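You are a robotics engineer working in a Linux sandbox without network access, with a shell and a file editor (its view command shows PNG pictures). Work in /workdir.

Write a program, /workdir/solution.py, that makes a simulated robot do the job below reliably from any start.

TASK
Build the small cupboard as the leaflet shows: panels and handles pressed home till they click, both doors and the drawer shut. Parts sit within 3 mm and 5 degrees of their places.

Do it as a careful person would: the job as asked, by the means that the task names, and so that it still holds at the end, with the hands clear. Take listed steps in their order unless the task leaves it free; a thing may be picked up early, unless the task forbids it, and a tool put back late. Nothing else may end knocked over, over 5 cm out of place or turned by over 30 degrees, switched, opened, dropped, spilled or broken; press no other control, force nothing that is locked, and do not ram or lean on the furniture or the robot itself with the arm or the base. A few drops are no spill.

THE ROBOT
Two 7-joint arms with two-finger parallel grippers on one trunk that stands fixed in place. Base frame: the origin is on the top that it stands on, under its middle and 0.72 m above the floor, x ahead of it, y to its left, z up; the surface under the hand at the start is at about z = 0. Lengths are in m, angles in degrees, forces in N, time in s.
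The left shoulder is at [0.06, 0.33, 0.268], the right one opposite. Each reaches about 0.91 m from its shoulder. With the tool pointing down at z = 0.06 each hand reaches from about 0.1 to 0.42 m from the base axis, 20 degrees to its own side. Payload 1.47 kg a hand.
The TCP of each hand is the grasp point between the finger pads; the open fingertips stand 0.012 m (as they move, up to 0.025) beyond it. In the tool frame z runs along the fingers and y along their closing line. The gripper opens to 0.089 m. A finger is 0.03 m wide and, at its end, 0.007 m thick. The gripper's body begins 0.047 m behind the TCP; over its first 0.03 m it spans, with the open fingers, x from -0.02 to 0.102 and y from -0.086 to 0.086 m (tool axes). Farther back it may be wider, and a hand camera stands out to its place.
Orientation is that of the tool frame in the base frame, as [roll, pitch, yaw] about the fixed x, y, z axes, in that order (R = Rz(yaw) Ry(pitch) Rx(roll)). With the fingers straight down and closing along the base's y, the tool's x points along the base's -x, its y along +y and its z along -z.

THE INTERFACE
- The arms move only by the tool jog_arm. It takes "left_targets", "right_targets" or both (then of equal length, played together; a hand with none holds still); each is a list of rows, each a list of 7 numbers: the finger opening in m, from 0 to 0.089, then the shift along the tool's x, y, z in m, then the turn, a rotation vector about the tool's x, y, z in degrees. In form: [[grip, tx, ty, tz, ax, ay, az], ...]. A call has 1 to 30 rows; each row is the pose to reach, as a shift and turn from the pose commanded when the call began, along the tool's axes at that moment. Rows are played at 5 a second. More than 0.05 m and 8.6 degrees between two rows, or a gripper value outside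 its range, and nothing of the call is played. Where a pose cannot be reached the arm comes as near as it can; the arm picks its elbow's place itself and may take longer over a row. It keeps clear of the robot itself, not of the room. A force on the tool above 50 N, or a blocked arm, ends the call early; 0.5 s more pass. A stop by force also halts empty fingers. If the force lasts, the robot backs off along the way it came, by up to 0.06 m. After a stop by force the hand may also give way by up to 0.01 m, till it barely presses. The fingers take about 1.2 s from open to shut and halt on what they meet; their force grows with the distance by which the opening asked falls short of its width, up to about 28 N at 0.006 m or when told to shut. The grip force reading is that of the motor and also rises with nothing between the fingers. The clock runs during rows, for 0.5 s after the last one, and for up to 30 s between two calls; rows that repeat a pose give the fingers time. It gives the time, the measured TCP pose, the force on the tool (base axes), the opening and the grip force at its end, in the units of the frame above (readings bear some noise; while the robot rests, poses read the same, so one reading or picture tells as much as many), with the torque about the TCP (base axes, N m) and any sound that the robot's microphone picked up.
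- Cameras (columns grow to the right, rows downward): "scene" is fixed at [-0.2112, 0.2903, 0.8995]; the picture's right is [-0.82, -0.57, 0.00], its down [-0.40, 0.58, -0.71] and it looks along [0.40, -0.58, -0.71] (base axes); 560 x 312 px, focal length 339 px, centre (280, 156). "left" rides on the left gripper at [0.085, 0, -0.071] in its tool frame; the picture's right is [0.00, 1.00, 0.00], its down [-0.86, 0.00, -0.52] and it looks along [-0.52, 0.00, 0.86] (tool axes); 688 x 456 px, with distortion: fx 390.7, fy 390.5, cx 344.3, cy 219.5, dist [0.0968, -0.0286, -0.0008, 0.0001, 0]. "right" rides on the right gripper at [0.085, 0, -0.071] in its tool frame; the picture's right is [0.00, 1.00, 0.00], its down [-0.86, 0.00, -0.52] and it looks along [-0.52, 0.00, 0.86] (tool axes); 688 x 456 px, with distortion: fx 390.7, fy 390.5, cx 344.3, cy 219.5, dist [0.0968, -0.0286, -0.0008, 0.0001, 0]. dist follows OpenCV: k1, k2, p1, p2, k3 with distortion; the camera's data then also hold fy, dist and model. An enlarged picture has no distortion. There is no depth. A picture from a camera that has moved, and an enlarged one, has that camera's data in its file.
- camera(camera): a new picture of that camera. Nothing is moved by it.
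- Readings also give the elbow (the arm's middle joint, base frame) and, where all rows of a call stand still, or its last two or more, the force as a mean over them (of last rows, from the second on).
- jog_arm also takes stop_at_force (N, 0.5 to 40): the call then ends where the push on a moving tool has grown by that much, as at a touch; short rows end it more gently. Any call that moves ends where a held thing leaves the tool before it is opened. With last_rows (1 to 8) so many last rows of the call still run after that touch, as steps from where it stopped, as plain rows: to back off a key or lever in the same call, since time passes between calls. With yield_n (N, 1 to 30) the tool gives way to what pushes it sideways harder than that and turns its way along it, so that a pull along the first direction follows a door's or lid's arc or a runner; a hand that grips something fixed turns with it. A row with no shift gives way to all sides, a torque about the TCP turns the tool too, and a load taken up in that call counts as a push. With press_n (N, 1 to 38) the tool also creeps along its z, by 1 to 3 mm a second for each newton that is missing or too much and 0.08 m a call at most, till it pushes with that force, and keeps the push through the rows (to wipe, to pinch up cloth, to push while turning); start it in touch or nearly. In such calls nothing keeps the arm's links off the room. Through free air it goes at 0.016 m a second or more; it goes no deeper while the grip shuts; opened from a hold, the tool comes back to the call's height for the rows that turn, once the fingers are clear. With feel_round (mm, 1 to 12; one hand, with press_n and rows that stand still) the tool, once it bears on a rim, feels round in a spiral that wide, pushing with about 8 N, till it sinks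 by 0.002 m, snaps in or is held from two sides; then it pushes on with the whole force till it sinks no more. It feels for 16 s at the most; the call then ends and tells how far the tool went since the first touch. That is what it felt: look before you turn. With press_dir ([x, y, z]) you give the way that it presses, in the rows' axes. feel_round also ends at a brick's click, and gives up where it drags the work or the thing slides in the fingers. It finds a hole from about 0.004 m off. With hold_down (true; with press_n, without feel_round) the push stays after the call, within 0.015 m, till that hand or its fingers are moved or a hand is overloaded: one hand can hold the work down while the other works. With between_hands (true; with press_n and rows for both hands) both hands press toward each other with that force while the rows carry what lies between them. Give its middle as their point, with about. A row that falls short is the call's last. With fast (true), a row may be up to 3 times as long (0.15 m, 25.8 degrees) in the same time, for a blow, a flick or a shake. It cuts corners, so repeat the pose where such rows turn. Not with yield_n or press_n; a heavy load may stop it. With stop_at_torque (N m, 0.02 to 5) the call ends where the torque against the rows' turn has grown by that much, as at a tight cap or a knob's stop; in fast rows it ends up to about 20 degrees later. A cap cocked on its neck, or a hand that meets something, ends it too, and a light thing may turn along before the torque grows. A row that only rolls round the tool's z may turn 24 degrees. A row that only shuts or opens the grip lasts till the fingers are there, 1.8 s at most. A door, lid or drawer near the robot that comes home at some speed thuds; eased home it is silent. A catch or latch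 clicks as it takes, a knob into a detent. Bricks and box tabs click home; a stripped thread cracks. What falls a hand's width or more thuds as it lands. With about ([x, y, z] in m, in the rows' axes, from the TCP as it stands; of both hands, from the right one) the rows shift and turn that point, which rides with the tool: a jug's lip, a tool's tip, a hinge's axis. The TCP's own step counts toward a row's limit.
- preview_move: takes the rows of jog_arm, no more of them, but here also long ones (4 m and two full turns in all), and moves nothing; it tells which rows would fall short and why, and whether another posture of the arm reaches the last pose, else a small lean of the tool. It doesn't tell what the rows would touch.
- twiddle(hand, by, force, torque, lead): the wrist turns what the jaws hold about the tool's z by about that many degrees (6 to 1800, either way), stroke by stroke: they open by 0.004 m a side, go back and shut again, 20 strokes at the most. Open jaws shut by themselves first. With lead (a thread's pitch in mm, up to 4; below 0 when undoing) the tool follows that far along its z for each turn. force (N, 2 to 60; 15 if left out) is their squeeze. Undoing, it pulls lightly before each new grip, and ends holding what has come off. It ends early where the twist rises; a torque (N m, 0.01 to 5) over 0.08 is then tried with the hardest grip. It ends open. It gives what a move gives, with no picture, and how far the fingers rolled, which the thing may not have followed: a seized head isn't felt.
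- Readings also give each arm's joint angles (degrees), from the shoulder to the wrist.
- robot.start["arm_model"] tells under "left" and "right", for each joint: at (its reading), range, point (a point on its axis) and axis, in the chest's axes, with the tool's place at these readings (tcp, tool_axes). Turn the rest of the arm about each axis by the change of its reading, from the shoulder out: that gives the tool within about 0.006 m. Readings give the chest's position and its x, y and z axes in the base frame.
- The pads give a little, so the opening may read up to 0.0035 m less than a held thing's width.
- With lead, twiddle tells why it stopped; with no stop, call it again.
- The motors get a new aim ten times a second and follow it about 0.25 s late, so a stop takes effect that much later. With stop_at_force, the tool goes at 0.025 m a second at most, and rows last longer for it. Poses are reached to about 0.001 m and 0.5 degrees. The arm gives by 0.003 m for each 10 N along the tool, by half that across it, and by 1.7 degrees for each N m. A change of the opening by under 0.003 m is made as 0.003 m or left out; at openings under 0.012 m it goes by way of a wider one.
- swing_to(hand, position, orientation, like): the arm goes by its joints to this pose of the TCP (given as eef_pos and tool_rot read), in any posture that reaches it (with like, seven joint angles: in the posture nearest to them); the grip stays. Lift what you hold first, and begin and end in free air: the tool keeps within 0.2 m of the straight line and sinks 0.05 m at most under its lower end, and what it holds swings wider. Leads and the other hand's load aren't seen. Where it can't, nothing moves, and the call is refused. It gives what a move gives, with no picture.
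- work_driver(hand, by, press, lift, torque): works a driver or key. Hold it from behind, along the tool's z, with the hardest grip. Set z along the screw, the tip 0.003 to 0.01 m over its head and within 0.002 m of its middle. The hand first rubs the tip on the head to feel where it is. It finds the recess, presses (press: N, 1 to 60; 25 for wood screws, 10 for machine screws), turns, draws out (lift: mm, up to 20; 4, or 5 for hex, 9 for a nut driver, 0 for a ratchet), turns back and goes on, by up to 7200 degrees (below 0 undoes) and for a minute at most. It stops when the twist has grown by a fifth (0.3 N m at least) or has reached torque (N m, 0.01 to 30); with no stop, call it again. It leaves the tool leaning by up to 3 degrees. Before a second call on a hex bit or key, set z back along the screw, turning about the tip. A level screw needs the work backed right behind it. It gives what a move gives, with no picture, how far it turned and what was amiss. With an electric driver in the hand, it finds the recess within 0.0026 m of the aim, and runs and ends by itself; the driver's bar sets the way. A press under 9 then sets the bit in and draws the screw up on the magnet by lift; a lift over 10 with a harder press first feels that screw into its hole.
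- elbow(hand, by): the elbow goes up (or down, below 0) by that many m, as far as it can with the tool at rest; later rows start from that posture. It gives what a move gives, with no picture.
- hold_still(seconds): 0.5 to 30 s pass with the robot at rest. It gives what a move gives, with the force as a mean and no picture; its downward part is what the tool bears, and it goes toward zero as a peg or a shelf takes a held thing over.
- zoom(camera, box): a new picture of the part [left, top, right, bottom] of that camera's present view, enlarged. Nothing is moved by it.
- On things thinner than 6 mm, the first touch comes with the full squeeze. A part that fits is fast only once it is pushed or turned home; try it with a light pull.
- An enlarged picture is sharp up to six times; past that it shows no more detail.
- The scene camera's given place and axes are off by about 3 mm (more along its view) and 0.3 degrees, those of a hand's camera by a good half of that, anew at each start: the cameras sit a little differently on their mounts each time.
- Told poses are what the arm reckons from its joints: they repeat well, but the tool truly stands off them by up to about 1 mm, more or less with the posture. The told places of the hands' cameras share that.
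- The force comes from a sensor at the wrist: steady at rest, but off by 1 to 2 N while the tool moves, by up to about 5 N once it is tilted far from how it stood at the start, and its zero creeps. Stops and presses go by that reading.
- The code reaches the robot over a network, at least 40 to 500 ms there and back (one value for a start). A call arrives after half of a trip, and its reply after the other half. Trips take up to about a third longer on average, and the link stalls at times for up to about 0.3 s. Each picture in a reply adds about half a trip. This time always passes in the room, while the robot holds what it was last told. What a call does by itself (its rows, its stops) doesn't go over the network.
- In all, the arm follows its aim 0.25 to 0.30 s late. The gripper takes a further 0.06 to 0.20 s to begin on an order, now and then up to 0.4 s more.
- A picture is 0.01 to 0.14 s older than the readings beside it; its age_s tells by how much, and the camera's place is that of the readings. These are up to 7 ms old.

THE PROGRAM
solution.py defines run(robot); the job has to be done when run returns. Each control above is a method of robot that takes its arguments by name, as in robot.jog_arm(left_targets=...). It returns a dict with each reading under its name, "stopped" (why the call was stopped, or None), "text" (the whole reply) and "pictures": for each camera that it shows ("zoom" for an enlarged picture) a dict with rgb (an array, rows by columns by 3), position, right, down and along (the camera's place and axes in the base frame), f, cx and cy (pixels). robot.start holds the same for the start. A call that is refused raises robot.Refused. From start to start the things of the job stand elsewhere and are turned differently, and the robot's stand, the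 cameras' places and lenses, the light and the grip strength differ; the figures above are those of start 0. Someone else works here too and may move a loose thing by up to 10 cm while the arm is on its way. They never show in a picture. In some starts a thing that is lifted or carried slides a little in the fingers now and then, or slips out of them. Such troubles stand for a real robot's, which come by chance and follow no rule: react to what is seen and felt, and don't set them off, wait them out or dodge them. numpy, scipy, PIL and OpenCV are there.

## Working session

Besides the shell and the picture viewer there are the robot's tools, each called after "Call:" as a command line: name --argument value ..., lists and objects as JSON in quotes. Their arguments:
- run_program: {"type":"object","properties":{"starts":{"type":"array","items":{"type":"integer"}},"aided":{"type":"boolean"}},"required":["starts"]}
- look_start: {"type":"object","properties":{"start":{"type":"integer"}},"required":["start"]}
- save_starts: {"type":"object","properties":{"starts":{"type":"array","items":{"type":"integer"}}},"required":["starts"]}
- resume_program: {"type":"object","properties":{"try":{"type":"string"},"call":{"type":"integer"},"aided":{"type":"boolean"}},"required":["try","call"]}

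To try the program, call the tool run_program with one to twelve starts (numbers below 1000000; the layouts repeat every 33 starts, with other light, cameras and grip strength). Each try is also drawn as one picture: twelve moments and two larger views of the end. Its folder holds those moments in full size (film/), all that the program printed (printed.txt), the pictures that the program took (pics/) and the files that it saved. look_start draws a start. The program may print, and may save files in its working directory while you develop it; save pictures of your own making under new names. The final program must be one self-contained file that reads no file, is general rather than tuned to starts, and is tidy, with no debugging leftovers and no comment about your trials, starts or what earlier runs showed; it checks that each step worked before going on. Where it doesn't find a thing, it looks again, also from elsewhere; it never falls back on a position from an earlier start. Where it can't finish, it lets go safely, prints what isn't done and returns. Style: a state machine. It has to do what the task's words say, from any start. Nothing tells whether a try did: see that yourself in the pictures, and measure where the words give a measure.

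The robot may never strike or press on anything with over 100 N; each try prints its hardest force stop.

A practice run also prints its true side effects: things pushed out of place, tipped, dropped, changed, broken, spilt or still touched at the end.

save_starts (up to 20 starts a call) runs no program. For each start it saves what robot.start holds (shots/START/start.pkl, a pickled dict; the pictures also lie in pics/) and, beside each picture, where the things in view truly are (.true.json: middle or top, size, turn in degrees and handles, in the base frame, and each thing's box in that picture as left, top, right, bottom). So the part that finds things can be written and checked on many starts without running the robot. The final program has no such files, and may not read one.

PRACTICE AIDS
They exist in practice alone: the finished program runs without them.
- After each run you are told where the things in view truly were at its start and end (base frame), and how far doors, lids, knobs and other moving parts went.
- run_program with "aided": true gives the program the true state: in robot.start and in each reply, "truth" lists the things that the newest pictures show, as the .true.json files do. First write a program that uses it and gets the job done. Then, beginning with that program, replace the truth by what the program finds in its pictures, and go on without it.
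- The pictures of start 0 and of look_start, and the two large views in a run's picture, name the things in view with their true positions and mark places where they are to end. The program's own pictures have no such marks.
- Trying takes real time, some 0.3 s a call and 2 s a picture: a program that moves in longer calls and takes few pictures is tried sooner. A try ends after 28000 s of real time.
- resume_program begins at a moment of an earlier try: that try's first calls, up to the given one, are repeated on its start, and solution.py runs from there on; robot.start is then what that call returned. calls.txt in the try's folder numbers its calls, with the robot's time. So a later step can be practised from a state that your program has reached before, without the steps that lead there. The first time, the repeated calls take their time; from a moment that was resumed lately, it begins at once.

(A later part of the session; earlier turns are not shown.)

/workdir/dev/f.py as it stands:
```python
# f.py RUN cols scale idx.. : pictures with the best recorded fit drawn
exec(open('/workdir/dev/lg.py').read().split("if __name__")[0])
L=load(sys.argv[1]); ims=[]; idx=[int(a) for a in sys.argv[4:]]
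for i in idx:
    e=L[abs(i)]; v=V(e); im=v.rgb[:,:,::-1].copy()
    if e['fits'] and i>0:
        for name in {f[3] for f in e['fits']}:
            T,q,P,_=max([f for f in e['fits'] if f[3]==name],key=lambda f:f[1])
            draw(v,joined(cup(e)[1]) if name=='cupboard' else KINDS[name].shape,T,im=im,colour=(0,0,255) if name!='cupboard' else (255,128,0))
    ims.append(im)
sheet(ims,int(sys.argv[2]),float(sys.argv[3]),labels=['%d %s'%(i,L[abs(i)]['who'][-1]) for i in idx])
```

```bash
cd /workdir; for s in 102 107; do echo == $s; grep -v '^   #' runs/028_start$s/out.txt | cut -c1-190 | head -90; done
```

```text
== 102
  v4 cand 0.79 rack 228,-87,-90 | 0.35 rack 229,-86,90
  v4 cand 0.71 drawer 490,-713,-19 | 0.48 drawer 564,806,180 | 0.45 drawer 121,-511,167 | 0.28 drawer 524,-615,161
  v4 cand 0.96 carryi 261,-703,-141t98 | 0.51 carryi 544,812,-180 | 0.51 carryi 544,812,0 | 0.41 carryi 573,812,0 | 0.40 carryi 573,812,-180
  v4 cand 0.95 door h 478,-458,118 | 0.69 door h 480,-448,30 | 0.66 door h 490,-462,-147 | 0.64 door h 491,-450,-62 | 0.61 door h 329,-490,-82
  v4 cand 0.88 board 100,-553,167 | 0.88 board 100,-553,-13 | 0.85 board 232,-325,-17 | 0.85 board 232,-325,163 | 0.84 board 463,-296,68
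  v5 cand 0.94 shelf 101,-554,-13 | 0.79 top 104,-547,167 | 0.78 shelf 101,-554,167 | 0.60 top 104,-547,-13 | 0.59 plinth 101,-554,-13
  v6 cand 0.96 plinth 232,-327,163 | 0.75 plinth 232,-326,-17 | 0.74 top 231,-327,163 | 0.64 shelf 232,-326,163 | 0.64 shelf 232,-326,-17
  v7 cand 0.85 top 463,-295,-112 | 0.84 top 464,-295,68 | 0.50 shelf 463,-295,68 | 0.50 shelf 463,-295,-112 | 0.48 plinth 463,-295,68
  v8 cand 0.84 top 463,-296,-112 | 0.81 top 463,-296,68 | 0.49 shelf 463,-295,68 | 0.49 shelf 463,-295,-112 | 0.48 plinth 463,-295,-112
  v9 cand 0.79 top 463,-296,68 | 0.59 top 463,-296,-112 | 0.46 shelf 463,-295,-112 | 0.46 shelf 463,-295,68 | 0.45 plinth 463,-295,68
#32 t82 PLAN tall back right g0 cost 1.5 final True q [ 41  -7   0 147   0  40 -49] -> [  23  -23  -30  158  163  -44 -154]
  v12 calibrate [-0.4 -0.5  0. ] [0.  0.  0.1] q0.98 [ 0.2 -0.8 -0.8 -0.   3.8  1.3]
  v16 calibrate [ 0.2 -0.4  0. ] [0.  0.  0.1] q0.95 [ 0.5 -0.4  1.9 -0.9 -1.4 -1.9]
  v17 r observe insert [ 0.6 -0.5  0. ] [ 0.   0.  -0.3] q0.84 err [-0.6  0. ] 0.2 
#64 t140 PLAN tall back right g0 cost 1.3 final True q [ 41  -7   0 147   0  40 -49] -> [  23  -23  -30  158  163  -44 -154]
  v18 r observe tall back [-0.1 -0.1  0. ] [0.2 0.  0. ] q0.97 err [-0.1 -0.3] 0.2 
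   REFUSED swing_to it found no way there; nothing moved
   REFUSED swing_to it found no way there; nothing moved
  v19 look_across tall back [12.6  0.2  5.3] [  0.  -17.3   0. ] q0.98
  v20 r observe plinth [-0.1  0.1  0. ] [ 0.   0.  -0.1] q0.92 err [0.4 0.4] -0.1 
Trouble: the right arm cannot get there.
      h8.6 (0, 0)
      h9.4 (0, 1.3)
      h12.7 (0, -1.3)
  v21 look_across tall back [-1.8 -0.8  0.4] [-0.   1.2  0. ] q0.96
      h11.1 (0, 0)
      h10.8 (0, 1.3)
      h11.4 (0, -1.3)
      h0.2 (1.8, 0)
#131 t268 PLAN tall back right g0 cost 1.3 final True q [ 40  -7   0 147   0  40 -49] -> [  23  -23  -30  158  163  -44 -154]
  v22 r observe tall back [-1.2 -0.2  0. ] [ 0.4  0.  -0.3] q0.93 err [-0.2 -0.8] -0.1 
   REFUSED swing_to it found no way there; nothing moved
   REFUSED swing_to it found no way there; nothing moved
  v23 look_across tall back [11.8  0.1  5. ] [  0.  -17.7   0. ] q0.98
  v24 r observe plinth [ 0.2 -0.   0. ] [0. 0. 0.] q0.91 err [0.6 0.4] -0.1 
Trouble: the right arm cannot get there.
      h7.8 (0, 0)
      h7.8 (0, 1.3)
      h13.6 (0, -1.3)
  v25 look_across tall back [-2.  -0.9  0.5] [ 0.   1.9 -0. ] q0.96
      h10.3 (0, 0)
      h0.4 (0, 1.3)
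#193 t385 PLAN tall back right g0 cost 1.3 final True q [ 40  -7   0 147   0  40 -49] -> [  23  -24  -30  158  162  -44 -154]
  v26 r observe tall back [-1.  -0.7  0. ] [-0.2 -0.  -0.1] q0.96 err [-0.4 -0.5] 0.1 
   REFUSED swing_to it found no way there; nothing moved
   REFUSED swing_to it found no way there; nothing moved
  v27 look_across tall back [12.4  0.3  4.8] [  0.  -17.7   0. ] q0.98
  v28 r observe plinth [-0.2 -0.   0. ] [ 0.  0. -0.] q0.93 err [0.3 0.4] -0.1 
Trouble: the right arm cannot get there.
      h6.4 (0, 0)
      h5.5 (0, 0)
      h4.3 (0, 0)
#229 t454 PLAN tall back right g0 cost 1.3 final True q [ 41  -7   0 147   0  40 -48] -> [  23  -23  -30  158  163  -44 -154]
  v29 r observe tall back [0.2 0.3 0. ] [-0.2  0.  -2.4] q0.95 err [0.6 0.6] -2.2 tilt 0/6 
   REFUSED swing_to it found no way there; nothing moved
   REFUSED swing_to it found no way there; nothing moved
  v30 look_across tall back [-5.5  0.5  4.6] [-0.   3.5 -0. ] q0.99
  v31 r observe plinth [ 0.  -0.2  0. ] [0. 0. 0.] q0.82 err [0.4 0.2] -0.1 
   REFUSED swing_to it found no way there; nothing moved
   REFUSED swing_to it found no way there; nothing moved
      h-5.0 (0, 0)
  v32 look_across tall back [-24.8   0.3  42.4] [-0.  20.4 -0. ] q0.98
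  v33 r observe plinth [0. 0. 0.] [0. 0. 0.] q0.91 err [0.4 0.2] -0.1 
Trouble: the right arm cannot get there.
      h11.8 (0, 0)
      h12.7 (0, 1.3)
      h12.0 (0, -1.3)
   REFUSED swing_to it found no way there; nothing moved
  v34 look_across tall back [ 0.7 -0.5 -0.5] [-0.   0.3  0. ] q0.98
      h11.6 (0, 0)
      h11.8 (0, 1.3)
      h11.8 (0, -1.3)
      h0.9 (1.8, 0)
#325 t629 PLAN tall back right g0 cost 1.3 final True q [ 40  -7   0 147   0  40 -49] -> [  24  -23  -30  158  163  -44 -154]
  v35 r observe tall back [-0.7 -0.6  0. ] [ 0.1  0.  -0.6] q0.98 err [-0.3 -1.1] -0.4 
   REFUSED swing_to it found no way there; nothing moved
   REFUSED swing_to it found no way there; nothing moved
  v36 look_across tall back [11.3  0.2  5. ] [  0.  -17.1  -0. ] q0.98
  v37 r observe plinth [-0.  0.  0.] [ 0.  0. -0.] q0.92 err [0.4 0.2] -0.1 
Trouble: the right arm cannot get there.
      h9.2 (0, 0)
      h12.6 (0, 1.3)
      h9.0 (0, -1.3)
  v38 look_across tall back [-0.9 -0.9 -0.1] [-0.   1.2  0. ] q0.96
      h8.8 (0, 0)
      h11.9 (0, 1.3)
      h8.7 (0, -1.3)
      h13.3 (1.8, 0)
      h12.3 (-1.8, 0)
      h13.3 (0, 2.6)
== 107
  v4 cand 0.70 rack 317,203,-84 | 0.55 rack 317,201,95
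  v4 cand 0.83 drawer 541,-506,165 | 0.30 drawer 517,-608,-15 | 0.20 drawer 415,-279,-80 | 0.20 drawer 568,822,0
  v4 cand 0.24 carryi 173,-506,-29t98 | 0.22 carryi 171,-175,177t98 | 0.07 carryi 171,-512,-134t98 | 0.06 carryi 171,-173,-77t98 | -0.18 carryi 166,866,20
  v4 cand 0.93 door h 214,-512,-116 | 0.81 door h 199,-203,-176 | 0.68 door h 205,-194,-88 | 0.67 door h 197,-196,4 | 0.66 door h 190,-194,88
  v4 cand 0.93 board 308,-290,-100 | 0.93 board 308,-290,80 | 0.88 board 313,-55,150 | 0.88 board 313,-55,-30 | 0.81 board 479,-284,100
  v5 cand 0.93 shelf 311,-288,-100 | 0.78 shelf 310,-288,80 | 0.75 top 311,-288,-100 | 0.59 plinth 310,-288,80 | 0.59 plinth 310,-288,-100
  v6 cand 0.97 plinth 312,-54,-30 | 0.80 top 307,-60,-30 | 0.77 plinth 312,-54,150 | 0.66 shelf 312,-54,-30 | 0.66 shelf 312,-54,150
  v7 cand 0.93 top 476,-287,-80 | 0.75 top 480,-287,100 | 0.40 plinth 482,-286,100 | 0.40 plinth 482,-286,-80 | 0.39 shelf 481,-291,-80
Trouble: not found: carrying handle.
  v12 cand -0.18 carryi 141,-491,30 | -0.18 carryi 141,-491,-150 | -0.18 carryi 524,824,10 | -0.18 carryi 264,799,10
  v12 cand 0.76 board 308,-289,-100 | 0.76 board 308,-289,80 | 0.71 board 314,-55,150 | 0.71 board 314,-55,-30 | 0.63 board 300,622,-0
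Trouble: not found: carrying handle.
  v17 cand -0.18 carryi 784,-254,150 | -0.18 carryi 784,-254,-30 | -0.18 carryi 4,831,-140 | -0.18 carryi 4,831,40
  v17 cand 0.78 board 314,-55,150 | 0.78 board 314,-55,-30 | 0.68 board 478,-287,-80 | 0.68 board 478,-287,100 | 0.58 board 338,610,90
Trouble: not found: carrying handle.
  v22 cand -0.18 carryi 789,-424,-40 | -0.18 carryi 789,-424,140 | -0.18 carryi 776,491,-20 | -0.18 carryi 776,491,160
  v22 cand 0.72 board 310,-289,-100 | 0.72 board 310,-289,80 | 0.68 board 476,-286,-80 | 0.68 board 476,-286,100 | 0.58 board 353,560,-1
Trouble: not found: carrying handle.
  v27 cand -0.18 carryi 204,879,20 | -0.18 carryi 56,831,20 | -0.18 carryi 204,879,-160 | -0.18 carryi 56,831,-160
  v27 cand 0.73 board 313,-55,150 | 0.73 board 313,-55,-30 | 0.59 board 335,600,-90 | 0.59 board 335,600,90 | 0.57 board 552,883,0
Trouble: not found: carrying handle.
  v32 cand -0.18 carryi 144,-491,30 | -0.18 carryi 144,-491,-150 | -0.18 carryi 219,791,10 | -0.18 carryi 219,791,-170
  v32 cand 0.76 board 308,-291,-100 | 0.76 board 308,-291,80 | 0.73 board 314,-55,150 | 0.73 board 314,-55,-30 | 0.63 board 301,622,-0
Trouble: not found: carrying handle.
  v37 cand -0.18 carryi 1,829,-140 | -0.18 carryi 1,829,40 | -0.18 carryi 784,-254,150 | -0.18 carryi 784,-254,-30
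  v37 cand 0.77 board 313,-55,150 | 0.77 board 313,-55,-30 | 0.71 board 478,-287,-80 | 0.71 board 478,-287,100 | 0.59 board 338,609,90
Trouble: not found: carrying handle.
  v42 cand -0.18 carryi 566,559,-20 | -0.18 carryi 536,569,-20 | -0.18 carryi 566,559,160 | -0.18 carryi 596,549,-20
  v42 cand 0.69 board 310,-289,-100 | 0.69 board 310,-289,80 | 0.68 board 476,-286,-80 | 0.68 board 476,-286,100 | 0.59 board 354,561,179
Trouble: not found: carrying handle.
Not done: tall back, tall side, tall side, left door, right door, door handle, door handle, shelf, low back, low side, low side, top, carrying handle, drawer
END calls 163 clock 376 real 637 cpu 98 views 43
```

```bash
cd /workdir; for s in 129 137 118; do echo == $s; grep -v '^   #' runs/028_start$s/out.txt | grep -v ' cand ' | cut -c1-170 | awk '/left door is in/{f=1} f' | head -75; done; grep -v '^   #' runs/028_start118/out.txt | tail -42 | cut -c1-200
```

```text
== 129
The left door is in.
  v30 l observe cupboard [-0.  -0.3  0. ] [ 0.  0. -0.] q0.89 err [-0.5  0.7] 0.2 
  v30 check cupboard [-0.  -0.  -0.4] [0.  0.  0.1] q0.80
   truth: cup [ 0.8 -0.3] 0.2 | left pink [-43. -53.  71.] y0 t0
#228 t456 PLAN right door right g0 cost 0.3 final True q [ 69  48   0  65   0  65 -16] -> [ 79   5   0 131   0  42  45]
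  v31 r observe insert [ 1.2 -0.7  0. ] [ 0.   0.  -0.1] q0.94 err [1.5 0.5] 0.4 
#236 t474 PLAN right door right g0 cost 0.3 final True q [ 69  48   0  66   0  65 -15] -> [ 79   5   0 131   0  42  45]
  v32 r observe cupboard [ 1.  -0.4  0. ] [ 0.  0. -0.] q0.94 err [0.5 0.2] 0.1 
#239 t479 PLAN right door right g0 cost 0.1 final True q [ 69  48   0  66   0  65 -15] -> [ 79   5   0 132   0  42  45]
  v33 r observe right door [-0.7 -0.3  0. ] [0.2 0.  0.1] q0.97 err [ 0.6 -0.1] 0.5 
      h-0.1 (0, 0)
The right door is in.
  v34 r observe cupboard [0.  0.2 0. ] [0.  0.  0.1] q0.82 err [0.5 0.5] 0.2 
  v34 check cupboard [-0.  -0.1  0.2] [ 0.   0.  -0.2] q0.75
  v34 check cupboard [-0.1 -0.1 -0.3] [ 0.   0.  -0.1] q0.86
   truth: cup [-0.2 -0.7] 0.2 | left pink [-43. -53.  71.] y0 t0 | right pin [ 42.7 -52.9  71. ] y0 t0
#265 t531 PLAN door handle left g0 cost 0.5 final True q [ 86  17   0 131   0  30 -80] -> [ 53 -46   0 170   0  56  88]
  v35 l observe cupboard [-0.9 -0.1  0. ] [0.  0.  0.2] q0.90 err [-0.4  0.4] 0.4 
#274 t554 PLAN door handle left g0 cost 0.3 final True q [ 86  17   0 131   0  30 -80] -> [ 53 -46   0 170   0  56  88]
  v36 l observe door handle [ 0.4 -0.3  0. ] [0.  0.  0.5] q0.99 err [ 0.9 -0.6] -0.0 
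The door handle is in.
  v37 l observe cupboard [0.2 0.4 0. ] [ 0.   0.  -0.1] q0.88 err [-0.1  0.8] 0.3 
  v37 check cupboard [ 0.1 -0.1 -0.1] [0.  0.  0.3] q0.87
  v37 check cupboard [-0.1 -0.4  0. ] [0.  0.  0.4] q0.76
   truth: cup [ 0.6 -0.6] 0.3 | door hand [-25.6 -61.2 112. ] y0 t0
#303 t610 PLAN door handle left g5 cost 0.2 final True q [ 73  56   0  64   0  59 -66] -> [ 66 -44   0 169   0  55 -79]
Trouble: the left arm cannot get there.
#304 t614 PLAN door handle left g5 cost 0.2 final True q [ 73  56   0  64   0  59 -66] -> [ 66 -44   0 169   0  55 -79]
Trouble: the left arm cannot get there.
#304 t614 PLAN door handle left g5 cost 0.2 final True q [ 73  56   0  64   0  59 -66] -> [ 66 -44   0 169   0  55 -79]
Trouble: the left arm cannot get there.
#304 t614 PLAN door handle left g5 cost 0.2 final True q [ 73  56   0  64   0  59 -66] -> [ 66 -44   0 169   0  55 -79]
Trouble: the left arm cannot get there.
#304 t614 PLAN door handle left g5 cost 0.2 final True q [ 73  56   0  64   0  59 -66] -> [ 66 -44   0 169   0  55 -79]
Trouble: the left arm cannot get there.
#304 t614 PLAN door handle left g5 cost 0.2 final True q [ 73  56   0  64   0  59 -66] -> [ 66 -44   0 169   0  55 -79]
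Trouble: the left arm cannot get there.
#304 t614 PLAN door handle left g5 cost 0.2 final True q [ 73  56   0  64   0  59 -66] -> [ 66 -44   0 169   0  55 -79]
Trouble: the left arm cannot get there.
#304 t614 PLAN door handle left g5 cost 0.2 final True q [ 73  56   0  64   0  59 -66] -> [ 66 -44   0 169   0  55 -79]
Trouble: the left arm cannot get there.
Not done: door handle, shelf, low back, low side, low side, top, carrying handle, drawer
END calls 307 clock 625 real 1059 cpu 48 views 38
== 137
The left door is in.
  v25 l observe cupboard [0.1 0.5 0. ] [ 0.   0.  -0.2] q0.86 err [-0.7  0.3] -0.3 
  v25 check cupboard [ 0.4 -0.3 -0.3] [ 0.   0.  -0.1] q0.80
   truth: cup [-0.   0.8] -0.3 | left pink [-42.9 -53.2  71. ] y0 t0
#155 t345 PLAN right door left g3 cost 0.1 final True q [ 41 -18   0 158   0  40 -48] -> [ 71  11   0 123   0  45   1]
  v26 l observe right door [ 0.8 -1.1  0. ] [-0.1 -0.  -0.1] q0.88 err [-0.5 -0.4] -0.5 
      h6.5 (0, 0)
  v27 look_across right door [-0.8  0.9 -1.2] [-0.   0.1 -0. ] q0.95
  v28 l observe cupboard [0.2 0.  0. ] [ 0.  0. -0.] q0.85 err [-0.5  0.3] -0.3 
      h-0.9 (0, 0)
The right door is in.
  v29 l observe cupboard [-0.2  0.4  0. ] [0.  0.  0.1] q0.86 err [-0.7  0.7] -0.2 
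  v29 check cupboard [ 0.5 -0.3 -0.3] [ 0.   0.  -0.1] q0.79
  v29 check cupboard [-0.2 -0.2 -0.4] [0.  0.  0.1] q0.82
   truth: cup [0.4 0.9] -0.2 | left pink [-42.9 -53.2  71. ] y0 t0 | right pin [ 42.9 -52.9  71. ] y0 t0
#209 t466 PLAN door handle right g5 cost 1.7 final True q [  88  -10  -30  166  167  -23 -129] -> [ 63 -26   0 158   0  47 132]
  v30 r observe cupboard [-0.2  1.4  0. ] [0.  0.  0.2] q0.95 err [-0.9  2.1] 0.0 
#218 t491 PLAN door handle right g5 cost 1.5 final True q [  88  -10  -30  166  167  -23 -129] -> [ 63 -26   0 158   0  47 132]
  v31 r observe door handle [4.9 4.  0. ] [0.  0.  0.4] q0.98 err [2.4 1.8] -0.1 
  v32 r observe door handle [-0.1  0.   0. ] [0. 0. 0.] q1.00 err [2.3 1.9] -0.0 
   REFUSED swing_to it found no way there; nothing moved
   REFUSED swing_to it found no way there; nothing moved
Trouble: the door handle does not go into its seat.
#258 t576 PLAN door handle left g15 cost 2.5 final False q [ 80  32   0 108   0  39  11] -> [-27   6   0 148   0  24 -72]
  v33 l observe door handle [-1.2  0.5  0. ] [ 0.   0.  -0.6] q0.99 err [0.1 0.6] 0.4 
#283 t644 PLAN door handle right g5 cost 1.8 final True q [  69  -28  -60  172  130  -33 -142] -> [ 63 -26   0 158   0  47 132]
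  v34 r observe cupboard [-0.   0.1  0. ] [ 0.   0.  -0.1] q0.95 err [-0.9  2.1] -0.1 
#291 t663 PLAN door handle right g5 cost 1.6 final True q [  69  -28  -60  172  130  -33 -142] -> [ 63 -26   0 158   0  47 132]
  v35 r observe door handle [5.5 6.9 0. ] [0.  0.  1.1] q0.98 err [2.1 1.1] 0.5 
  v36 r observe door handle [-0. -0.  0.] [ 0.   0.  -0.1] q0.99 err [2.  1.1] 0.4 
   REFUSED swing_to it found no way there; nothing moved
The door handle is in.
  v37 r observe cupboard [-0.8  0.   0. ] [ 0.   0.  -0.3] q0.70 err [-1.8  2.2] -0.3 
  v37 check cupboard [ 0.1 -0.2 -0.1] [0.  0.  0.4] q0.73
  v37 check cupboard [ 0.7 -0.1 -0.1] [0.  0.  0.1] q0.81
   truth: cup [1.4 2.4] -0.3 | door hand [-26.5 -60.5 112. ] y0 t0
#323 t726 PLAN door handle left g5 cost 0.2 final True q [-27   6   0 148   0  25  17] -> [ 70   6   0 125   0  47   1]
  v38 l observe cupboard [ 0.6 -1.9  0. ] [0.  0.  0.3] q0.94 err [-1.2  0.3] -0.1 
#331 t748 PLAN door handle left g5 cost 0.0 final True q [-27   6   0 148   0  25  17] -> [ 71   6   0 125   0  47   1]
  v39 l observe door handle [1.2 0.1 0. ] [ 0.   0.  -0.5] q0.99 err [1.6 0.5] -0.5 
Trouble: the door handle does not go into its seat.
#370 t823 PLAN door handle left g5 cost 0.2 final True q [-27   6   0 147   0  25  16] -> [ 71   6   0 125   0  47   1]
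  v40 l observe cupboard [ 0.  -0.1  0. ] [0. 0. 0.] q0.95 err [-1.2  0.2] -0.1 
#375 t832 PLAN door handle left g5 cost 0.0 final True q [-27   6   0 147   0  25  16] -> [ 71   6   0 125   0  47   2]
  v41 l observe door handle [-0.2  0.6  0. ] [ 0.  0. -0.] q0.99 err [1.5 0.5] -0.5 
Trouble: the door handle does not go into its seat.
Trouble: the door handle slipped out of the fingers.
  v44 seek door handle 443.3 409.1 9.9 y144.2 t96.2 q0.69
  v47 confirm door handle [-0.2 -1.9  0.6] [-11.9   1.4  -0.9] q0.70
  v47 seek door handle 443.6 409.4 8.0 y145.4 t83.6 q0.71
  confirm door handle True 443.6 409.4 8.0 y145.4 t83.6 False err [-0.  -8.4] 0.4 tilt 84/180
  v48 l observe cupboard [0.1 0.4 0. ] [ 0.  0. -0.] q0.86 err [-1.2  0.6] -0.1 
  v48 check cupboard [-0.4 -0.   0.1] [ 0.   0.  -0.3] q0.84
  v48 check cupboard [ 0.1 -0.3 -0.4] [0.  0.  0.1] q0.86
   truth: cup [0.1 1.3] -0.1 | door hand [-26.5 -60.5 112. ] y0 t0
Trouble: no hand can bring the door handle to its seat.
Trouble: no hand can bring the door handle to its seat.
Not done: door handle, shelf, low back, low side, low side, top, carrying handle, drawer
END calls 436 clock 981 real 1701 cpu 92 views 49
== 118
      h7.1 (0, -1.3)
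  v26 look_across left door [-1.6 -0.8 -7.7] [ 0.  0. -0.] q0.98
      h10.6 (0, 0)
      h10.5 (0, 1.3)
      h10.5 (0, -1.3)
      h10.5 (1.8, 0)
      h10.1 (-1.8, 0)
      h10.4 (0, 2.6)
      h10.5 (0, -2.6)
      h10.6 (3.6, 0)
      h10.3 (-3.6, 0)
  v27 look_across left door [-0.2 -0.9  0.8] [-0.   0.2 -0. ] q0.98
Trouble: the left door does not go into its pocket.
  v29 seek left door 284.5 -314.3 54.9 y-151.7 t99.4 q0.70
  v32 confirm left door [-4.  11.  17.7] [-0.9 -0.9 -0.6] q0.49
  v32 seek left door False q0.00
  confirm left door False 280.3 -294.6 61.7 y-152.6 t98.7 False err [160.5 -82.2] 7.4
  v35 seek left door 38.0 -126.6 4.7 y-70.3 t6.3 q0.86
  v38 confirm left door [ 0.4 -0.2 -1.4] [ 0.4 -0.2  0.2] q0.86
  v38 seek left door 37.8 -126.8 3.3 y-70.1 t6.1 q0.86
  confirm left door True 38.1 -127.5 3.8 y-70.0 t5.3 False err [-1.6 -1. ] 0.0 tilt 5/6
  v39 l observe cupboard [ 0.3 -0.1  0. ] [0. 0. 0.] q0.91 err [-0.7  0.5] 0.4 
   truth: cup [0.2 0.8] 0.4 | tall side [82.1  0.3 72. ] y0 t0 | tall side [-82.1  -0.3  72. ] y-180 t0
#291 t574 PLAN left door left g26 cost 7.3 final False q [153  86 -60  73  -6 102 113] -> [   7   56    0   86   32  122 -160]
  v40 l observe insert [-0.9 -0.1  0. ] [0.  0.  0.1] q0.90 err [-1.3 -0.5] -0.1 
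#293 t584 PLAN left door left g26 cost 7.3 final False q [153  86 -60  73  -6 102 113] -> [   7   56    0   86   32  122 -160]
   REFUSED swing_to it found no way there; nothing moved
  v41 l observe left door [1.3 1.4 0.1] [ 0.1 -0.  -0.6] q0.85 err [-0.3  0.4] -0.6 tilt 5/6 
Trouble: the left door slipped out of the fingers.
  v43 seek left door 228.5 -295.8 43.4 y130.9 t99.4 q0.91
  v46 confirm left door [30.  19.   3.9] [-16.8  -3.7  28.7] q0.55
  v46 seek left door False q0.00
  confirm left door False 212.0 -264.7 37.1 y125.3 t82.9 False err [-207.9  -43.6] 15.3
  v49 seek left door 25.4 -141.1 5.8 y-19.1 t90.6 q0.87
  v50 confirm left door [-2.2 -4.7  1.4] [ 0.1 -0.6 -2.1] q0.96
  v50 seek left door False q0.00
  confirm left door True 23.0 -141.7 1.0 y-19.6 t90.7 False err [-3.6 -4.8] -0.6 tilt 91/90
  v51 l observe cupboard [-0.2  0.5  0. ] [0. 0. 0.] q0.90 err [-0.9  1. ] 0.4 
   truth: cup [0.5 1.2] 0.4 | tall side [82.1  0.3 72. ] y0 t0 | tall side [-82.1  -0.3  72. ] y-180 t0
Trouble: no hand can bring the left door to its seat.
Not done: left door, right door, door handle, door handle, shelf, low back, low side, low side, top, carrying handle, drawer
END calls 358 clock 746 real 1191 cpu 103 views 52
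```

```bash
cd /workdir; python dev/f.py 028_start107 3 0.75 -2 -3 -4 -12 -17 -22
```

```text
(no output)
```

View /workdir/dev/m.png

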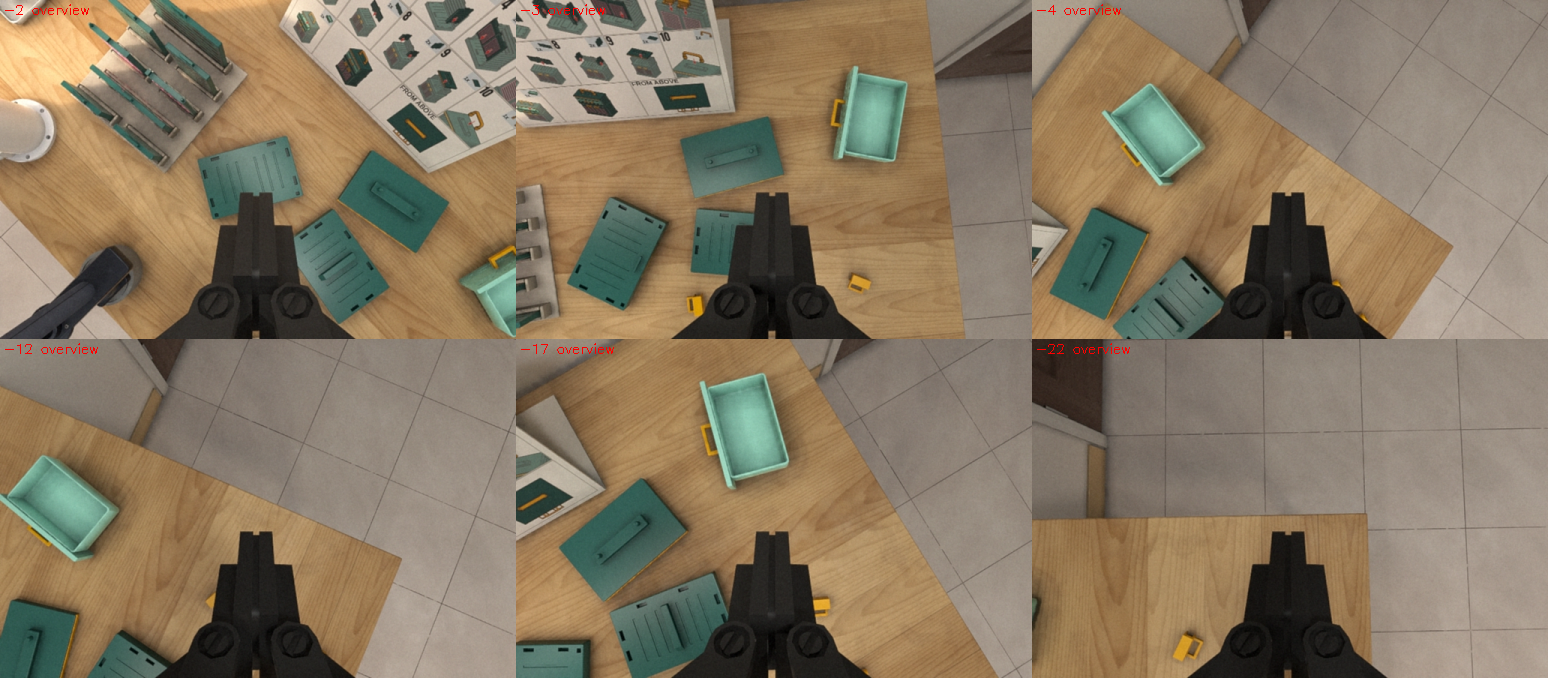

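```bash
cd /workdir; awk '/v32 r observe/{f=1} /v42|slipped/{f=0} f' runs/028_start137/out.txt | cut -c1-150 | grep -v PLAN; echo; grep -v '^   #' runs/028_start118/out.txt | grep -v ' cand ' | cut -c1-170 | awk '/PLAN left door/{f=1} /v26/{f=0} f'; echo == 115;  grep -v '^   #' runs/028_start115/out.txt | grep -v ' cand ' | grep -v 'observe\|truth\|check\|PLAN' | cut -c1-150
```

```text
  v32 r observe door handle [-0.1  0.   0. ] [0. 0. 0.] q1.00 err [2.3 1.9] -0.0 
   REFUSED swing_to it found no way there; nothing moved
   REFUSED swing_to it found no way there; nothing moved
   #238 r fit_clip z158.0 F[0.1 0.  0. ] w16.4  
   #239 r fit_clip z158.2 F[ 0.1  0.5 -0.1] w16.4  
   #240 r fit_clip z155.7 F[0.1 0.1 0.3] w16.4  
   #241 r fit_clip z154.4 F[0.1 0.7 2.2] w16.4  
   #242 r fit_clip z154.5 F[0.4 0.  0.5] w16.4 row 3: F 
   #243 r fit_clip z152.5 F[-0.8  2.8 21.8] w17.2  
   #244 r fit_clip z152.8 F[0.4 0.4 1. ] w17.2 row 5: F 
   #245 r fit_clip z152.8 F[0.1 0.5 0.2] w17.2 row 2: F 
   #246 r fit_clip z152.5 F[-0.3  0.4 22.7] w17.2  
   #247 r fit_clip z150.1 F[ 1.6 -2.9 22.4] w17.2  
   #248 r fit_clip z149.8 F[ 0.8 -0.4 -0.4] w17.2 row 3: F 
   #249 r fit_clip z144.1 F[0.2 0.5 0. ] w17.2  
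Trouble: the door handle does not go into its seat.
   #255 r put_down z46.6 F[ 0.4 -0.1 -0.3] w17.2  
   #256 r put_down z33.9 F[ 0.3 -0.3  0.4] w16.9 row 8: F 
  v33 l observe door handle [-1.2  0.5  0. ] [ 0.   0.  -0.6] q0.99 err [0.1 0.6] 0.4 
   #280 l put_down z41.8 F[-0.3 -0.4  0.8] w35.9  
   #281 l put_down z27.3 F[-0.3 -0.5  1.1] w35.9 row 9: F 
  v34 r observe cupboard [-0.   0.1  0. ] [ 0.   0.  -0.1] q0.95 err [-0.9  2.1] -0.1 
  v35 r observe door handle [5.5 6.9 0. ] [0.  0.  1.1] q0.98 err [2.1 1.1] 0.5 
  v36 r observe door handle [-0. -0.  0.] [ 0.   0.  -0.1] q0.99 err [2.  1.1] 0.4 
   REFUSED swing_to it found no way there; nothing moved
   #310 r fit_clip z158.0 F[-0.5  0.7 -0.5] w16.4  
   #311 r fit_clip z156.5 F[-0.3  0.3 -0.6] w16.4  
   #312 r fit_clip z139.9 F[-0.4  0.7 -0.1] w16.4  
   #313 r fit_clip z138.1 F[ 1.  -1.8  2.6] w16.4  
   #314 r fit_clip z138.0 F[ 0.5 -0.6  0.1] w16.4 row 3: F 
   #315 r press z137.0 F[ 0.4 -1.7  4.1] w16.4  
   #316 r press z136.8 F[ 0.  -1.3 11.2] w16.4  
   #317 r press z135.9 F[-1.2  0.3 16.5] w16.4  snap
   #318 r press z136.0 F[ 0.1 -0.5  2.3] w16.4  
The door handle is in.
  v37 r observe cupboard [-0.8  0.   0. ] [ 0.   0.  -0.3] q0.70 err [-1.8  2.2] -0.3 
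  v37 check cupboard [ 0.1 -0.2 -0.1] [0.  0.  0.4] q0.73
  v37 check cupboard [ 0.7 -0.1 -0.1] [0.  0.  0.1] q0.81
   truth: cup [1.4 2.4] -0.3 | door hand [-26.5 -60.5 112. ] y0 t0
  v38 l observe cupboard [ 0.6 -1.9  0. ] [0.  0.  0.3] q0.94 err [-1.2  0.3] -0.1 
  v39 l observe door handle [1.2 0.1 0. ] [ 0.   0.  -0.5] q0.99 err [1.6 0.5] -0.5 
   #346 l fit_clip z157.6 F[-0.1 -0.4  0.3] w16.4  
   #347 l fit_clip z157.4 F[ 0.  -0.5  0.6] w16.4  
   #348 l fit_clip z142.3 F[ 0.  -0.3  1.5] w16.4 row 10: F 
   #349 l fit_clip z157.6 F[-0.1 -0.5  0.7] w16.4  
   #350 l fit_clip z157.3 F[ 0.2 -0.6  0.5] w16.4  
   #351 l fit_clip z142.5 F[ 0.  -0.4  1.1] w16.4 row 9: F 
   #352 l fit_clip z157.1 F[ 0.  -0.5  0.1] w16.4  
   #353 l fit_clip z157.0 F[ 0.  -0.3  0.5] w16.4  
   #354 l fit_clip z142.7 F[ 0.3 -0.6  1.4] w16.4 row 9: F 
   #355 l fit_clip z157.6 F[ 0.2 -0.4  0.3] w16.4  
   #356 l fit_clip z157.3 F[ 0.3 -0.3  0.3] w16.4  
   #357 l fit_clip z154.2 F[-0.1 -0.4  0.9] w16.4 row 3: F 
   #358 l fit_clip z157.3 F[-0.1 -0.4  0.4] w16.4  
   #359 l fit_clip z157.3 F[-0.1 -0.4  0.4] w16.4  
   #360 l fit_clip z154.7 F[ 0.2 -0.5  1. ] w16.4 row 4: F 
Trouble: the door handle does not go into its seat.
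   #367 l put_down z46.9 F[-0.2 -0.3  0.4] w16.4  
   #368 l put_down z36.1 F[-0.2 -0.5  0.9] w16.4 row 8: F 
  v40 l observe cupboard [ 0.  -0.1  0. ] [0. 0. 0.] q0.95 err [-1.2  0.2] -0.1 
  v41 l observe door handle [-0.2  0.6  0. ] [ 0.  0. -0.] q0.99 err [1.5 0.5] -0.5 
   #390 l fit_clip z156.7 F[-0.2 -0.3  0.4] w16.4  
   #391 l fit_clip z156.8 F[-0.1 -0.4  0.5] w16.4  
   #392 l fit_clip z141.1 F[ 0.1 -0.8  1.1] w16.4 row 10: F 
   #393 l fit_clip z156.8 F[-0.3 -0.8  0.2] w16.4  
   #394 l fit_clip z157.1 F[-0.4 -0.6  0.2] w16.4  
   #395 l fit_clip z152.9 F[-0.1 -0.7  0.4] w16.4 row 4: F 
   #396 l fit_clip z157.5 F[-0.1 -0.5  0.3] w16.4  
   #397 l fit_clip z157.4 F[ 0.  -0.3  0.3] w16.4  
   #398 l fit_clip z141.2 F[ 0.1 -0.6  1.1] w16.4 row 10: F 
   #399 l fit_clip z156.9 F[-0.1 -0.5  0.2] w16.4  
   #400 l fit_clip z153.6 F[-0.5 -0.7  1.2] w16.4 row 4: F 
   #401 l fit_clip z156.3 F[-0.1 -0.4  0.7] w16.4  
   #402 l fit_clip z157.6 F[-0.3 -0.5  0.5] w16.4  
   #403 l fit_clip z153.2 F[-0.2 -0.1  1.2] w16.4 row 5: F 
Trouble: the door handle does not go into its seat.
   #408 l put_down z196.5 F[-1.   5.3  0.1] w0.0 stopped: the held thing left the tool; the commanded pose is now the m thud

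#141 t285 PLAN left door left g3 cost 0.2 final True q [ 40 -37   0 171   0  46 -29] -> [ 78  16   0 116   0  46  10]
  v24 l observe left door [ 0.9 -1.2  0. ] [-0.2  0.  -0. ] q0.69 err [-0.7 -1.1] -0.2 
Trouble: the left arm cannot get there.
      h0.0 (0, 0)
#156 t313 PLAN left door left g3 cost 0.2 final True q [ 41 -37   0 171   0  46 -29] -> [ 78  16   0 116   0  46  10]
  v25 l observe left door [-0.1 -0.4  0. ] [-0.2  0.   0. ] q0.71 err [-0.2 -0.1] -0.2 
Trouble: the left arm cannot get there.
      h7.1 (0, 0)
      h7.3 (0, 1.3)
      h7.1 (0, -1.3)
#291 t574 PLAN left door left g26 cost 7.3 final False q [153  86 -60  73  -6 102 113] -> [   7   56    0   86   32  122 -160]
  v40 l observe insert [-0.9 -0.1  0. ] [0.  0.  0.1] q0.90 err [-1.3 -0.5] -0.1 
#293 t584 PLAN left door left g26 cost 7.3 final False q [153  86 -60  73  -6 102 113] -> [   7   56    0   86   32  122 -160]
   REFUSED swing_to it found no way there; nothing moved
  v41 l observe left door [1.3 1.4 0.1] [ 0.1 -0.  -0.6] q0.85 err [-0.3  0.4] -0.6 tilt 5/6 
Trouble: the left door slipped out of the fingers.
  v43 seek left door 228.5 -295.8 43.4 y130.9 t99.4 q0.91
  v46 confirm left door [30.  19.   3.9] [-16.8  -3.7  28.7] q0.55
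  v46 seek left door False q0.00
  confirm left door False 212.0 -264.7 37.1 y125.3 t82.9 False err [-207.9  -43.6] 15.3
  v49 seek left door 25.4 -141.1 5.8 y-19.1 t90.6 q0.87
  v50 confirm left door [-2.2 -4.7  1.4] [ 0.1 -0.6 -2.1] q0.96
  v50 seek left door False q0.00
  confirm left door True 23.0 -141.7 1.0 y-19.6 t90.7 False err [-3.6 -4.8] -0.6 tilt 91/90
  v51 l observe cupboard [-0.2  0.5  0. ] [0. 0. 0.] q0.90 err [-0.9  1. ] 0.4 
   truth: cup [0.5 1.2] 0.4 | tall side [82.1  0.3 72. ] y0 t0 | tall side [-82.1  -0.3  72. ] y-180 t0
Trouble: no hand can bring the left door to its seat.
Not done: left door, right door, door handle, door handle, shelf, low back, low side, low side, top, carrying handle, drawer
END calls 358 clock 746 real 1191 cpu 103 views 52
== 115
  v11 calibrate [ 0.7 -0.7  0. ] [ 0.  0. -0.] q0.95 [-0.6 -1.2  0.7 -0.7 -0.1  0.1]
  v14 calibrate [-1.2 -0.6  0. ] [ 0.   0.  -0.4] q0.95 [ 0.1 -1.2 -2.8 -2.2 -0.8 -0. ]
      h1.1 (0, 0)
The tall back is in.
      h1.0 (0, 0)
The tall side is in.
      h1.0 (0, 0)
The tall side is in.
      h4.7 (0, 0)
      h4.7 (0, 0)
      h4.8 (0, 0)
      h7.2 (0, 1.3)
      h7.2 (0, -1.3)
      h7.2 (1.8, 0)
      h4.6 (-1.8, 0)
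      h4.7 (-1.8, 0)
      h4.4 (-1.8, 0)
      h-0.8 (0, 0)
The left door is in.
      h-0.2 (0, 0)
The right door is in.
Trouble: the fingers missed the door handle.
Trouble: the door handle does not go into its seat.
Trouble: the door handle does not go into its seat.
Trouble: the door handle slipped out of the fingers.
  v43 seek door handle 361.0 -789.9 16.4 y90.5 t143.7 q0.77
  v46 confirm door handle [-1.9 -4.9 -4.3] [-19.5   5.9   1.5] q0.70
  v46 seek door handle 363.9 -790.7 -0.6 y-88.5 t0.5 q0.97
  confirm door handle True 363.9 -790.8 0.0 y-88.4 t0.0 False err [-0.9  1.5] 0.6
The door handle is in.
Trouble: the fingers missed the door handle.
Trouble: the door handle is not where it was.
  v54 seek door handle 69.3 -709.4 -13.3 y143.3 t10.2 q0.85
  v57 confirm door handle [ -3.7 -10.3  13.1] [3.9 9.4 6.6] q0.95
  v57 seek door handle 79.7 -705.3 -0.4 y149.7 t0.2 q0.95
  confirm door handle True 79.7 -705.4 0.0 y149.8 t0.0 False err [ 0.2 -1.1] 0.8
The door handle is in.
      h5.4 (0, 0)
      h1.9 (0, 0)
The shelf is in.
      h0.3 (0, 0)
The low back is in.
      h0.6 (0, 0)
The low side is in.
      h0.5 (0, 0)
The low side is in.
      h7.1 (0, 0)
      h7.6 (0, 1.3)
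      h0.7 (0, -1.3)
The top is in.
      h5.7 (0, 0)
      h5.5 (0, 0)
      h1.4 (0, 0)
The carrying handle is in.
The drawer is in.
The cupboard is built.
END calls 732 clock 1462 real 2610 cpu 204 views 77
```

```bash
cd /workdir; awk '/right door is in/{f=1} /shelf is in/{f=0} f' runs/028_start115/out.txt | cut -c1-150 | grep -v 'check\|press'
```

```text
The right door is in.
  v32 l observe cupboard [0.  0.2 0. ] [0. 0. 0.] q0.86 err [-0.1  0.1] 0.2 
   truth: cup [-0.1  0.1] 0.2 | left pink [-41.9 -53.3  71. ] y1 t0 | right pin [ 43.1 -52.8  71. ] y0 t0
#252 t603 PLAN door handle right g5 cost 0.4 final True q [-78   7   0 146   0  26 105] -> [ 17 -45   0 170   0  55  16]
  v33 r observe cupboard [1.  0.9 0. ] [0.  0.  0.5] q0.91 err [0.9 1. ] 0.7 
#260 t621 PLAN door handle right g5 cost 0.2 final True q [-78   7   0 146   0  26 105] -> [ 17 -45   0 169   0  55  16]
  v34 r observe door handle [ 0.7 -0.2  0. ] [ 0.   0.  -3.7] q0.99 err [-0.5 -0.8] -0.2 
Trouble: the fingers missed the door handle.
#270 t638 PLAN door handle right g5 cost 0.2 final True q [-78   7   0 146   0  26 109] -> [ 17 -45   0 169   0  55  16]
  v35 r observe door handle [ 51.3 -13.    0. ] [ 0.   0.  -3.9] q0.91 err [ 0.3 -0.9] 0.9 
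  v36 r observe door handle [-0.  -0.1  0. ] [ 0.   0.  -0.2] q0.99 err [ 0.3 -1. ] 0.6 
   #284 r fit_clip z156.9 F[0.3 0.1 0. ] w16.4  
   #285 r fit_clip z156.9 F[0.3 0.2 0. ] w16.4  
   #286 r fit_clip z141.8 F[-0.2  0.1  0.5] w16.4 row 10: F 
   #287 r fit_clip z156.7 F[ 0.2 -0.1 -0.2] w16.4  
   #288 r fit_clip z156.5 F[0.2 0.  0. ] w16.4  
   #289 r fit_clip z153.5 F[-0.3  0.   0.6] w16.4 row 4: F 
   #290 r fit_clip z157.3 F[0.3 0.1 0. ] w16.4  
   #291 r fit_clip z157.3 F[0.2 0.3 0. ] w16.4  
   #292 r fit_clip z141.4 F[0.1 0.1 0.8] w16.4 row 10: F 
   #293 r fit_clip z157.2 F[0.4 0.2 0.1] w16.4  
   #294 r fit_clip z156.9 F[0.2 0.3 0. ] w16.4  
   #295 r fit_clip z153.6 F[-0.1  0.1  0.5] w16.4 row 4: F 
   #296 r fit_clip z156.9 F[0.3 0.1 0. ] w16.4  
   #297 r fit_clip z156.8 F[0.4 0.2 0.1] w16.4  
   #298 r fit_clip z141.4 F[-0.1  0.3  0.7] w16.4 row 10: F 
Trouble: the door handle does not go into its seat.
   #305 r put_down z46.8 F[ 0.2  0.  -0.2] w16.4  
   #306 r put_down z39.6 F[0.4 0.  0.4] w16.4 row 6: F 
#308 t702 PLAN door handle right g5 cost 0.4 final True q [-85   3   0 151   0  24 106] -> [ 17 -45   0 169   0  55  16]
  v37 r observe cupboard [0.2 0.1 0. ] [0.  0.  0.1] q0.87 err [1.1 1.1] 0.8 
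#313 t710 PLAN door handle right g5 cost 0.2 final True q [-85   3   0 151   0  24 106] -> [ 17 -45   0 169   0  55  16]
  v38 r observe door handle [ 0.2 -2.   0. ] [ 0.   0.  -0.1] q0.99 err [ 0.  -1.3] 0.5 
   #329 r fit_clip z156.4 F[ 0.3 -0.2  0. ] w16.4  
   #330 r fit_clip z142.8 F[0.1 0.1 0.5] w16.4 row 10: F 
   #331 r fit_clip z156.6 F[0.3 0.  0.1] w16.4  
   #332 r fit_clip z156.7 F[-0.2  0.3 -0.2] w16.4  
   #333 r fit_clip z154.9 F[-0.1  0.2  0.6] w16.4 row 3: F 
   #334 r fit_clip z156.7 F[ 0.   0.2 -0.3] w16.4  
   #335 r fit_clip z142.7 F[0.2 0.2 0.5] w16.4 row 10: F 
   #336 r fit_clip z156.0 F[ 0.2  0.  -0.2] w16.4  
   #337 r fit_clip z157.7 F[ 0.6  0.1 -0.3] w16.4  
   #338 r fit_clip z154.8 F[0.2 0.1 0.8] w16.4 row 4: F 
   #339 r fit_clip z156.6 F[ 0.3  0.3 -0.4] w16.4  
   #340 r fit_clip z142.7 F[0.1 0.3 0.3] w16.4 row 10: F 
Trouble: the door handle does not go into its seat.
   #347 r put_down z46.0 F[ 0.4  0.  -0.5] w16.4  
   #348 r put_down z36.1 F[0.4 0.  0.1] w16.4 row 7: F 
#350 t776 PLAN door handle right g5 cost 0.4 final True q [-85   3   0 151   0  24 106] -> [ 17 -45   0 169   0  55  16]
  v39 r observe cupboard [-0.1 -0.5  0. ] [ 0.  0. -0.] q0.86 err [1.  0.6] 0.8 
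#355 t784 PLAN door handle right g5 cost 0.2 final True q [-85   3   0 151   0  24 106] -> [ 17 -45   0 169   0  55  15]
  v40 r observe door handle [ 0.5 -1.4  0. ] [0.  0.  0.1] q0.99 err [-0.1 -0.9] 0.7 
   #366 r travel z161.1 F[ 0.5  0.1 -0.3] w0.0 row 4: the held thing left the tool; the commanded pose is now the mea 
Trouble: the door handle slipped out of the fingers.
  v43 seek door handle 361.0 -789.9 16.4 y90.5 t143.7 q0.77
  v46 confirm door handle [-1.9 -4.9 -4.3] [-19.5   5.9   1.5] q0.70
  v46 seek door handle 363.9 -790.7 -0.6 y-88.5 t0.5 q0.97
  confirm door handle True 363.9 -790.8 0.0 y-88.4 t0.0 False err [-0.9  1.5] 0.6
  v47 r observe cupboard [-0.1  0.5  0. ] [0.  0.  0.1] q0.86 err [0.9 1.1] 0.8 
   truth: cup [0.8 1.2] 0.8 | left pink [-41.9 -53.3  71. ] y1 t0 | right pin [ 43.1 -52.8  71. ] y0 t0
#390 t846 PLAN door handle right g5 cost 0.1 final True q [-56  30   0 109   0  39  32] -> [ 17 -45   0 169   0  55  15]
  v48 r observe door handle [1.2 1.4 0. ] [0.  0.  0.1] q0.97 err [-0.8  1.6] 0.4 
   #406 r fit_clip z157.8 F[ 0.2  0.1 -0.8] w16.4  
   #407 r fit_clip z157.6 F[ 0.2  0.5 -0.5] w16.4  
   #408 r fit_clip z140.2 F[ 0.3  0.2 -0.5] w16.4  
   #409 r fit_clip z141.1 F[-0.5 -0.3  4.8] w16.4  
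   #410 r fit_clip z141.0 F[ 0.2  0.1 -0.5] w16.4 row 3: F 
   #411 r fit_clip z140.0 F[ 0.1  0.2 -0.3] w16.4  
   #412 r fit_clip z137.5 F[ 0.6  0.1 -0.7] w16.4  
   #413 r fit_clip z136.2 F[0.5 0.  0.2] w16.4 row 4: F 
The door handle is in.
  v49 r observe cupboard [-0.4 -0.2  0. ] [ 0.   0.  -0.1] q0.80 err [0.5 0.9] 0.7 
   truth: cup [0.4 0.9] 0.7 | door hand [-26.1 -60.6 112. ] y1 t0
#424 t909 PLAN door handle right g5 cost 0.1 final True q [-56  31   0 108   0  39  31] -> [ 14 -31   0 161   0  49  13]
  v50 r observe door handle [0. 0. 0.] [0. 0. 0.] q-0.33 err [ 98.7 270.8] 32.6 NOT SEEN
Trouble: the fingers missed the door handle.
#435 t928 PLAN door handle right g5 cost 0.1 final True q [-56  31   0 108   0  39  31] -> [ 14 -31   0 161   0  49  13]
  v51 r observe door handle [0. 0. 0.] [0. 0. 0.] q-0.33 err [ 98.7 270.8] 32.6 NOT SEEN
Trouble: the door handle is not where it was.
  v54 seek door handle 69.3 -709.4 -13.3 y143.3 t10.2 q0.85
  v57 confirm door handle [ -3.7 -10.3  13.1] [3.9 9.4 6.6] q0.95
  v57 seek door handle 79.7 -705.3 -0.4 y149.7 t0.2 q0.95
  confirm door handle True 79.7 -705.4 0.0 y149.8 t0.0 False err [ 0.2 -1.1] 0.8
  v58 r observe cupboard [-0.  -0.1  0. ] [ 0.  0. -0.] q0.84 err [0.4 0.8] 0.7 
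   truth: cup [0.4 0.8] 0.7 | door hand [-26.1 -60.6 112. ] y1 t0
#460 t976 PLAN door handle right g5 cost 0.2 final True q [-86   5   0 148   0  25 123] -> [ 14 -31   0 161   0  49  13]
  v59 r observe door handle [0.3 0.3 0. ] [ 0.   0.  -0.3] q0.99 err [ 0.5 -0.9] 0.4 
   #475 r fit_clip z156.8 F[-0.1 -0.2 -1. ] w16.4  
   #476 r fit_clip z138.8 F[ 0.  -0.2 -1. ] w16.4  
   #477 r fit_clip z136.7 F[ 0.2  0.2 -0.3] w16.4  
   #478 r fit_clip z136.2 F[ 0.1 -0.2 -0.4] w16.4 row 3: F 
The door handle is in.
  v60 r observe cupboard [-0.1  0.3  0. ] [ 0.   0.  -0.1] q0.86 err [0.3 1.1] 0.6 
   truth: cup [0.3 1.1] 0.6 | door hand [ 25.9 -60.5 112. ] y0 t0 | door hand [-26.1 -60.6 112. ] y1 t0
#488 t1029 PLAN shelf right g0 cost 1.2 final True q [  0 -39 -60 172 -53  43 -93] -> [ 27 -36   0 159   0  57 -64]
  v61 r observe shelf [ 0.9 -0.2  0. ] [ 0.   0.  -0.1] q0.86 err [0.6 1.1] 0.0 
   #502 r lower z175.2 F[-0.1  0.1 -2.2] w12.0 row 7: F 
      h5.4 (0, 0)
   #503 r lower z171.7 F[ 0.   0.1 -2.3] w12.0 row 5: F 
      h1.9 (0, 0)
```

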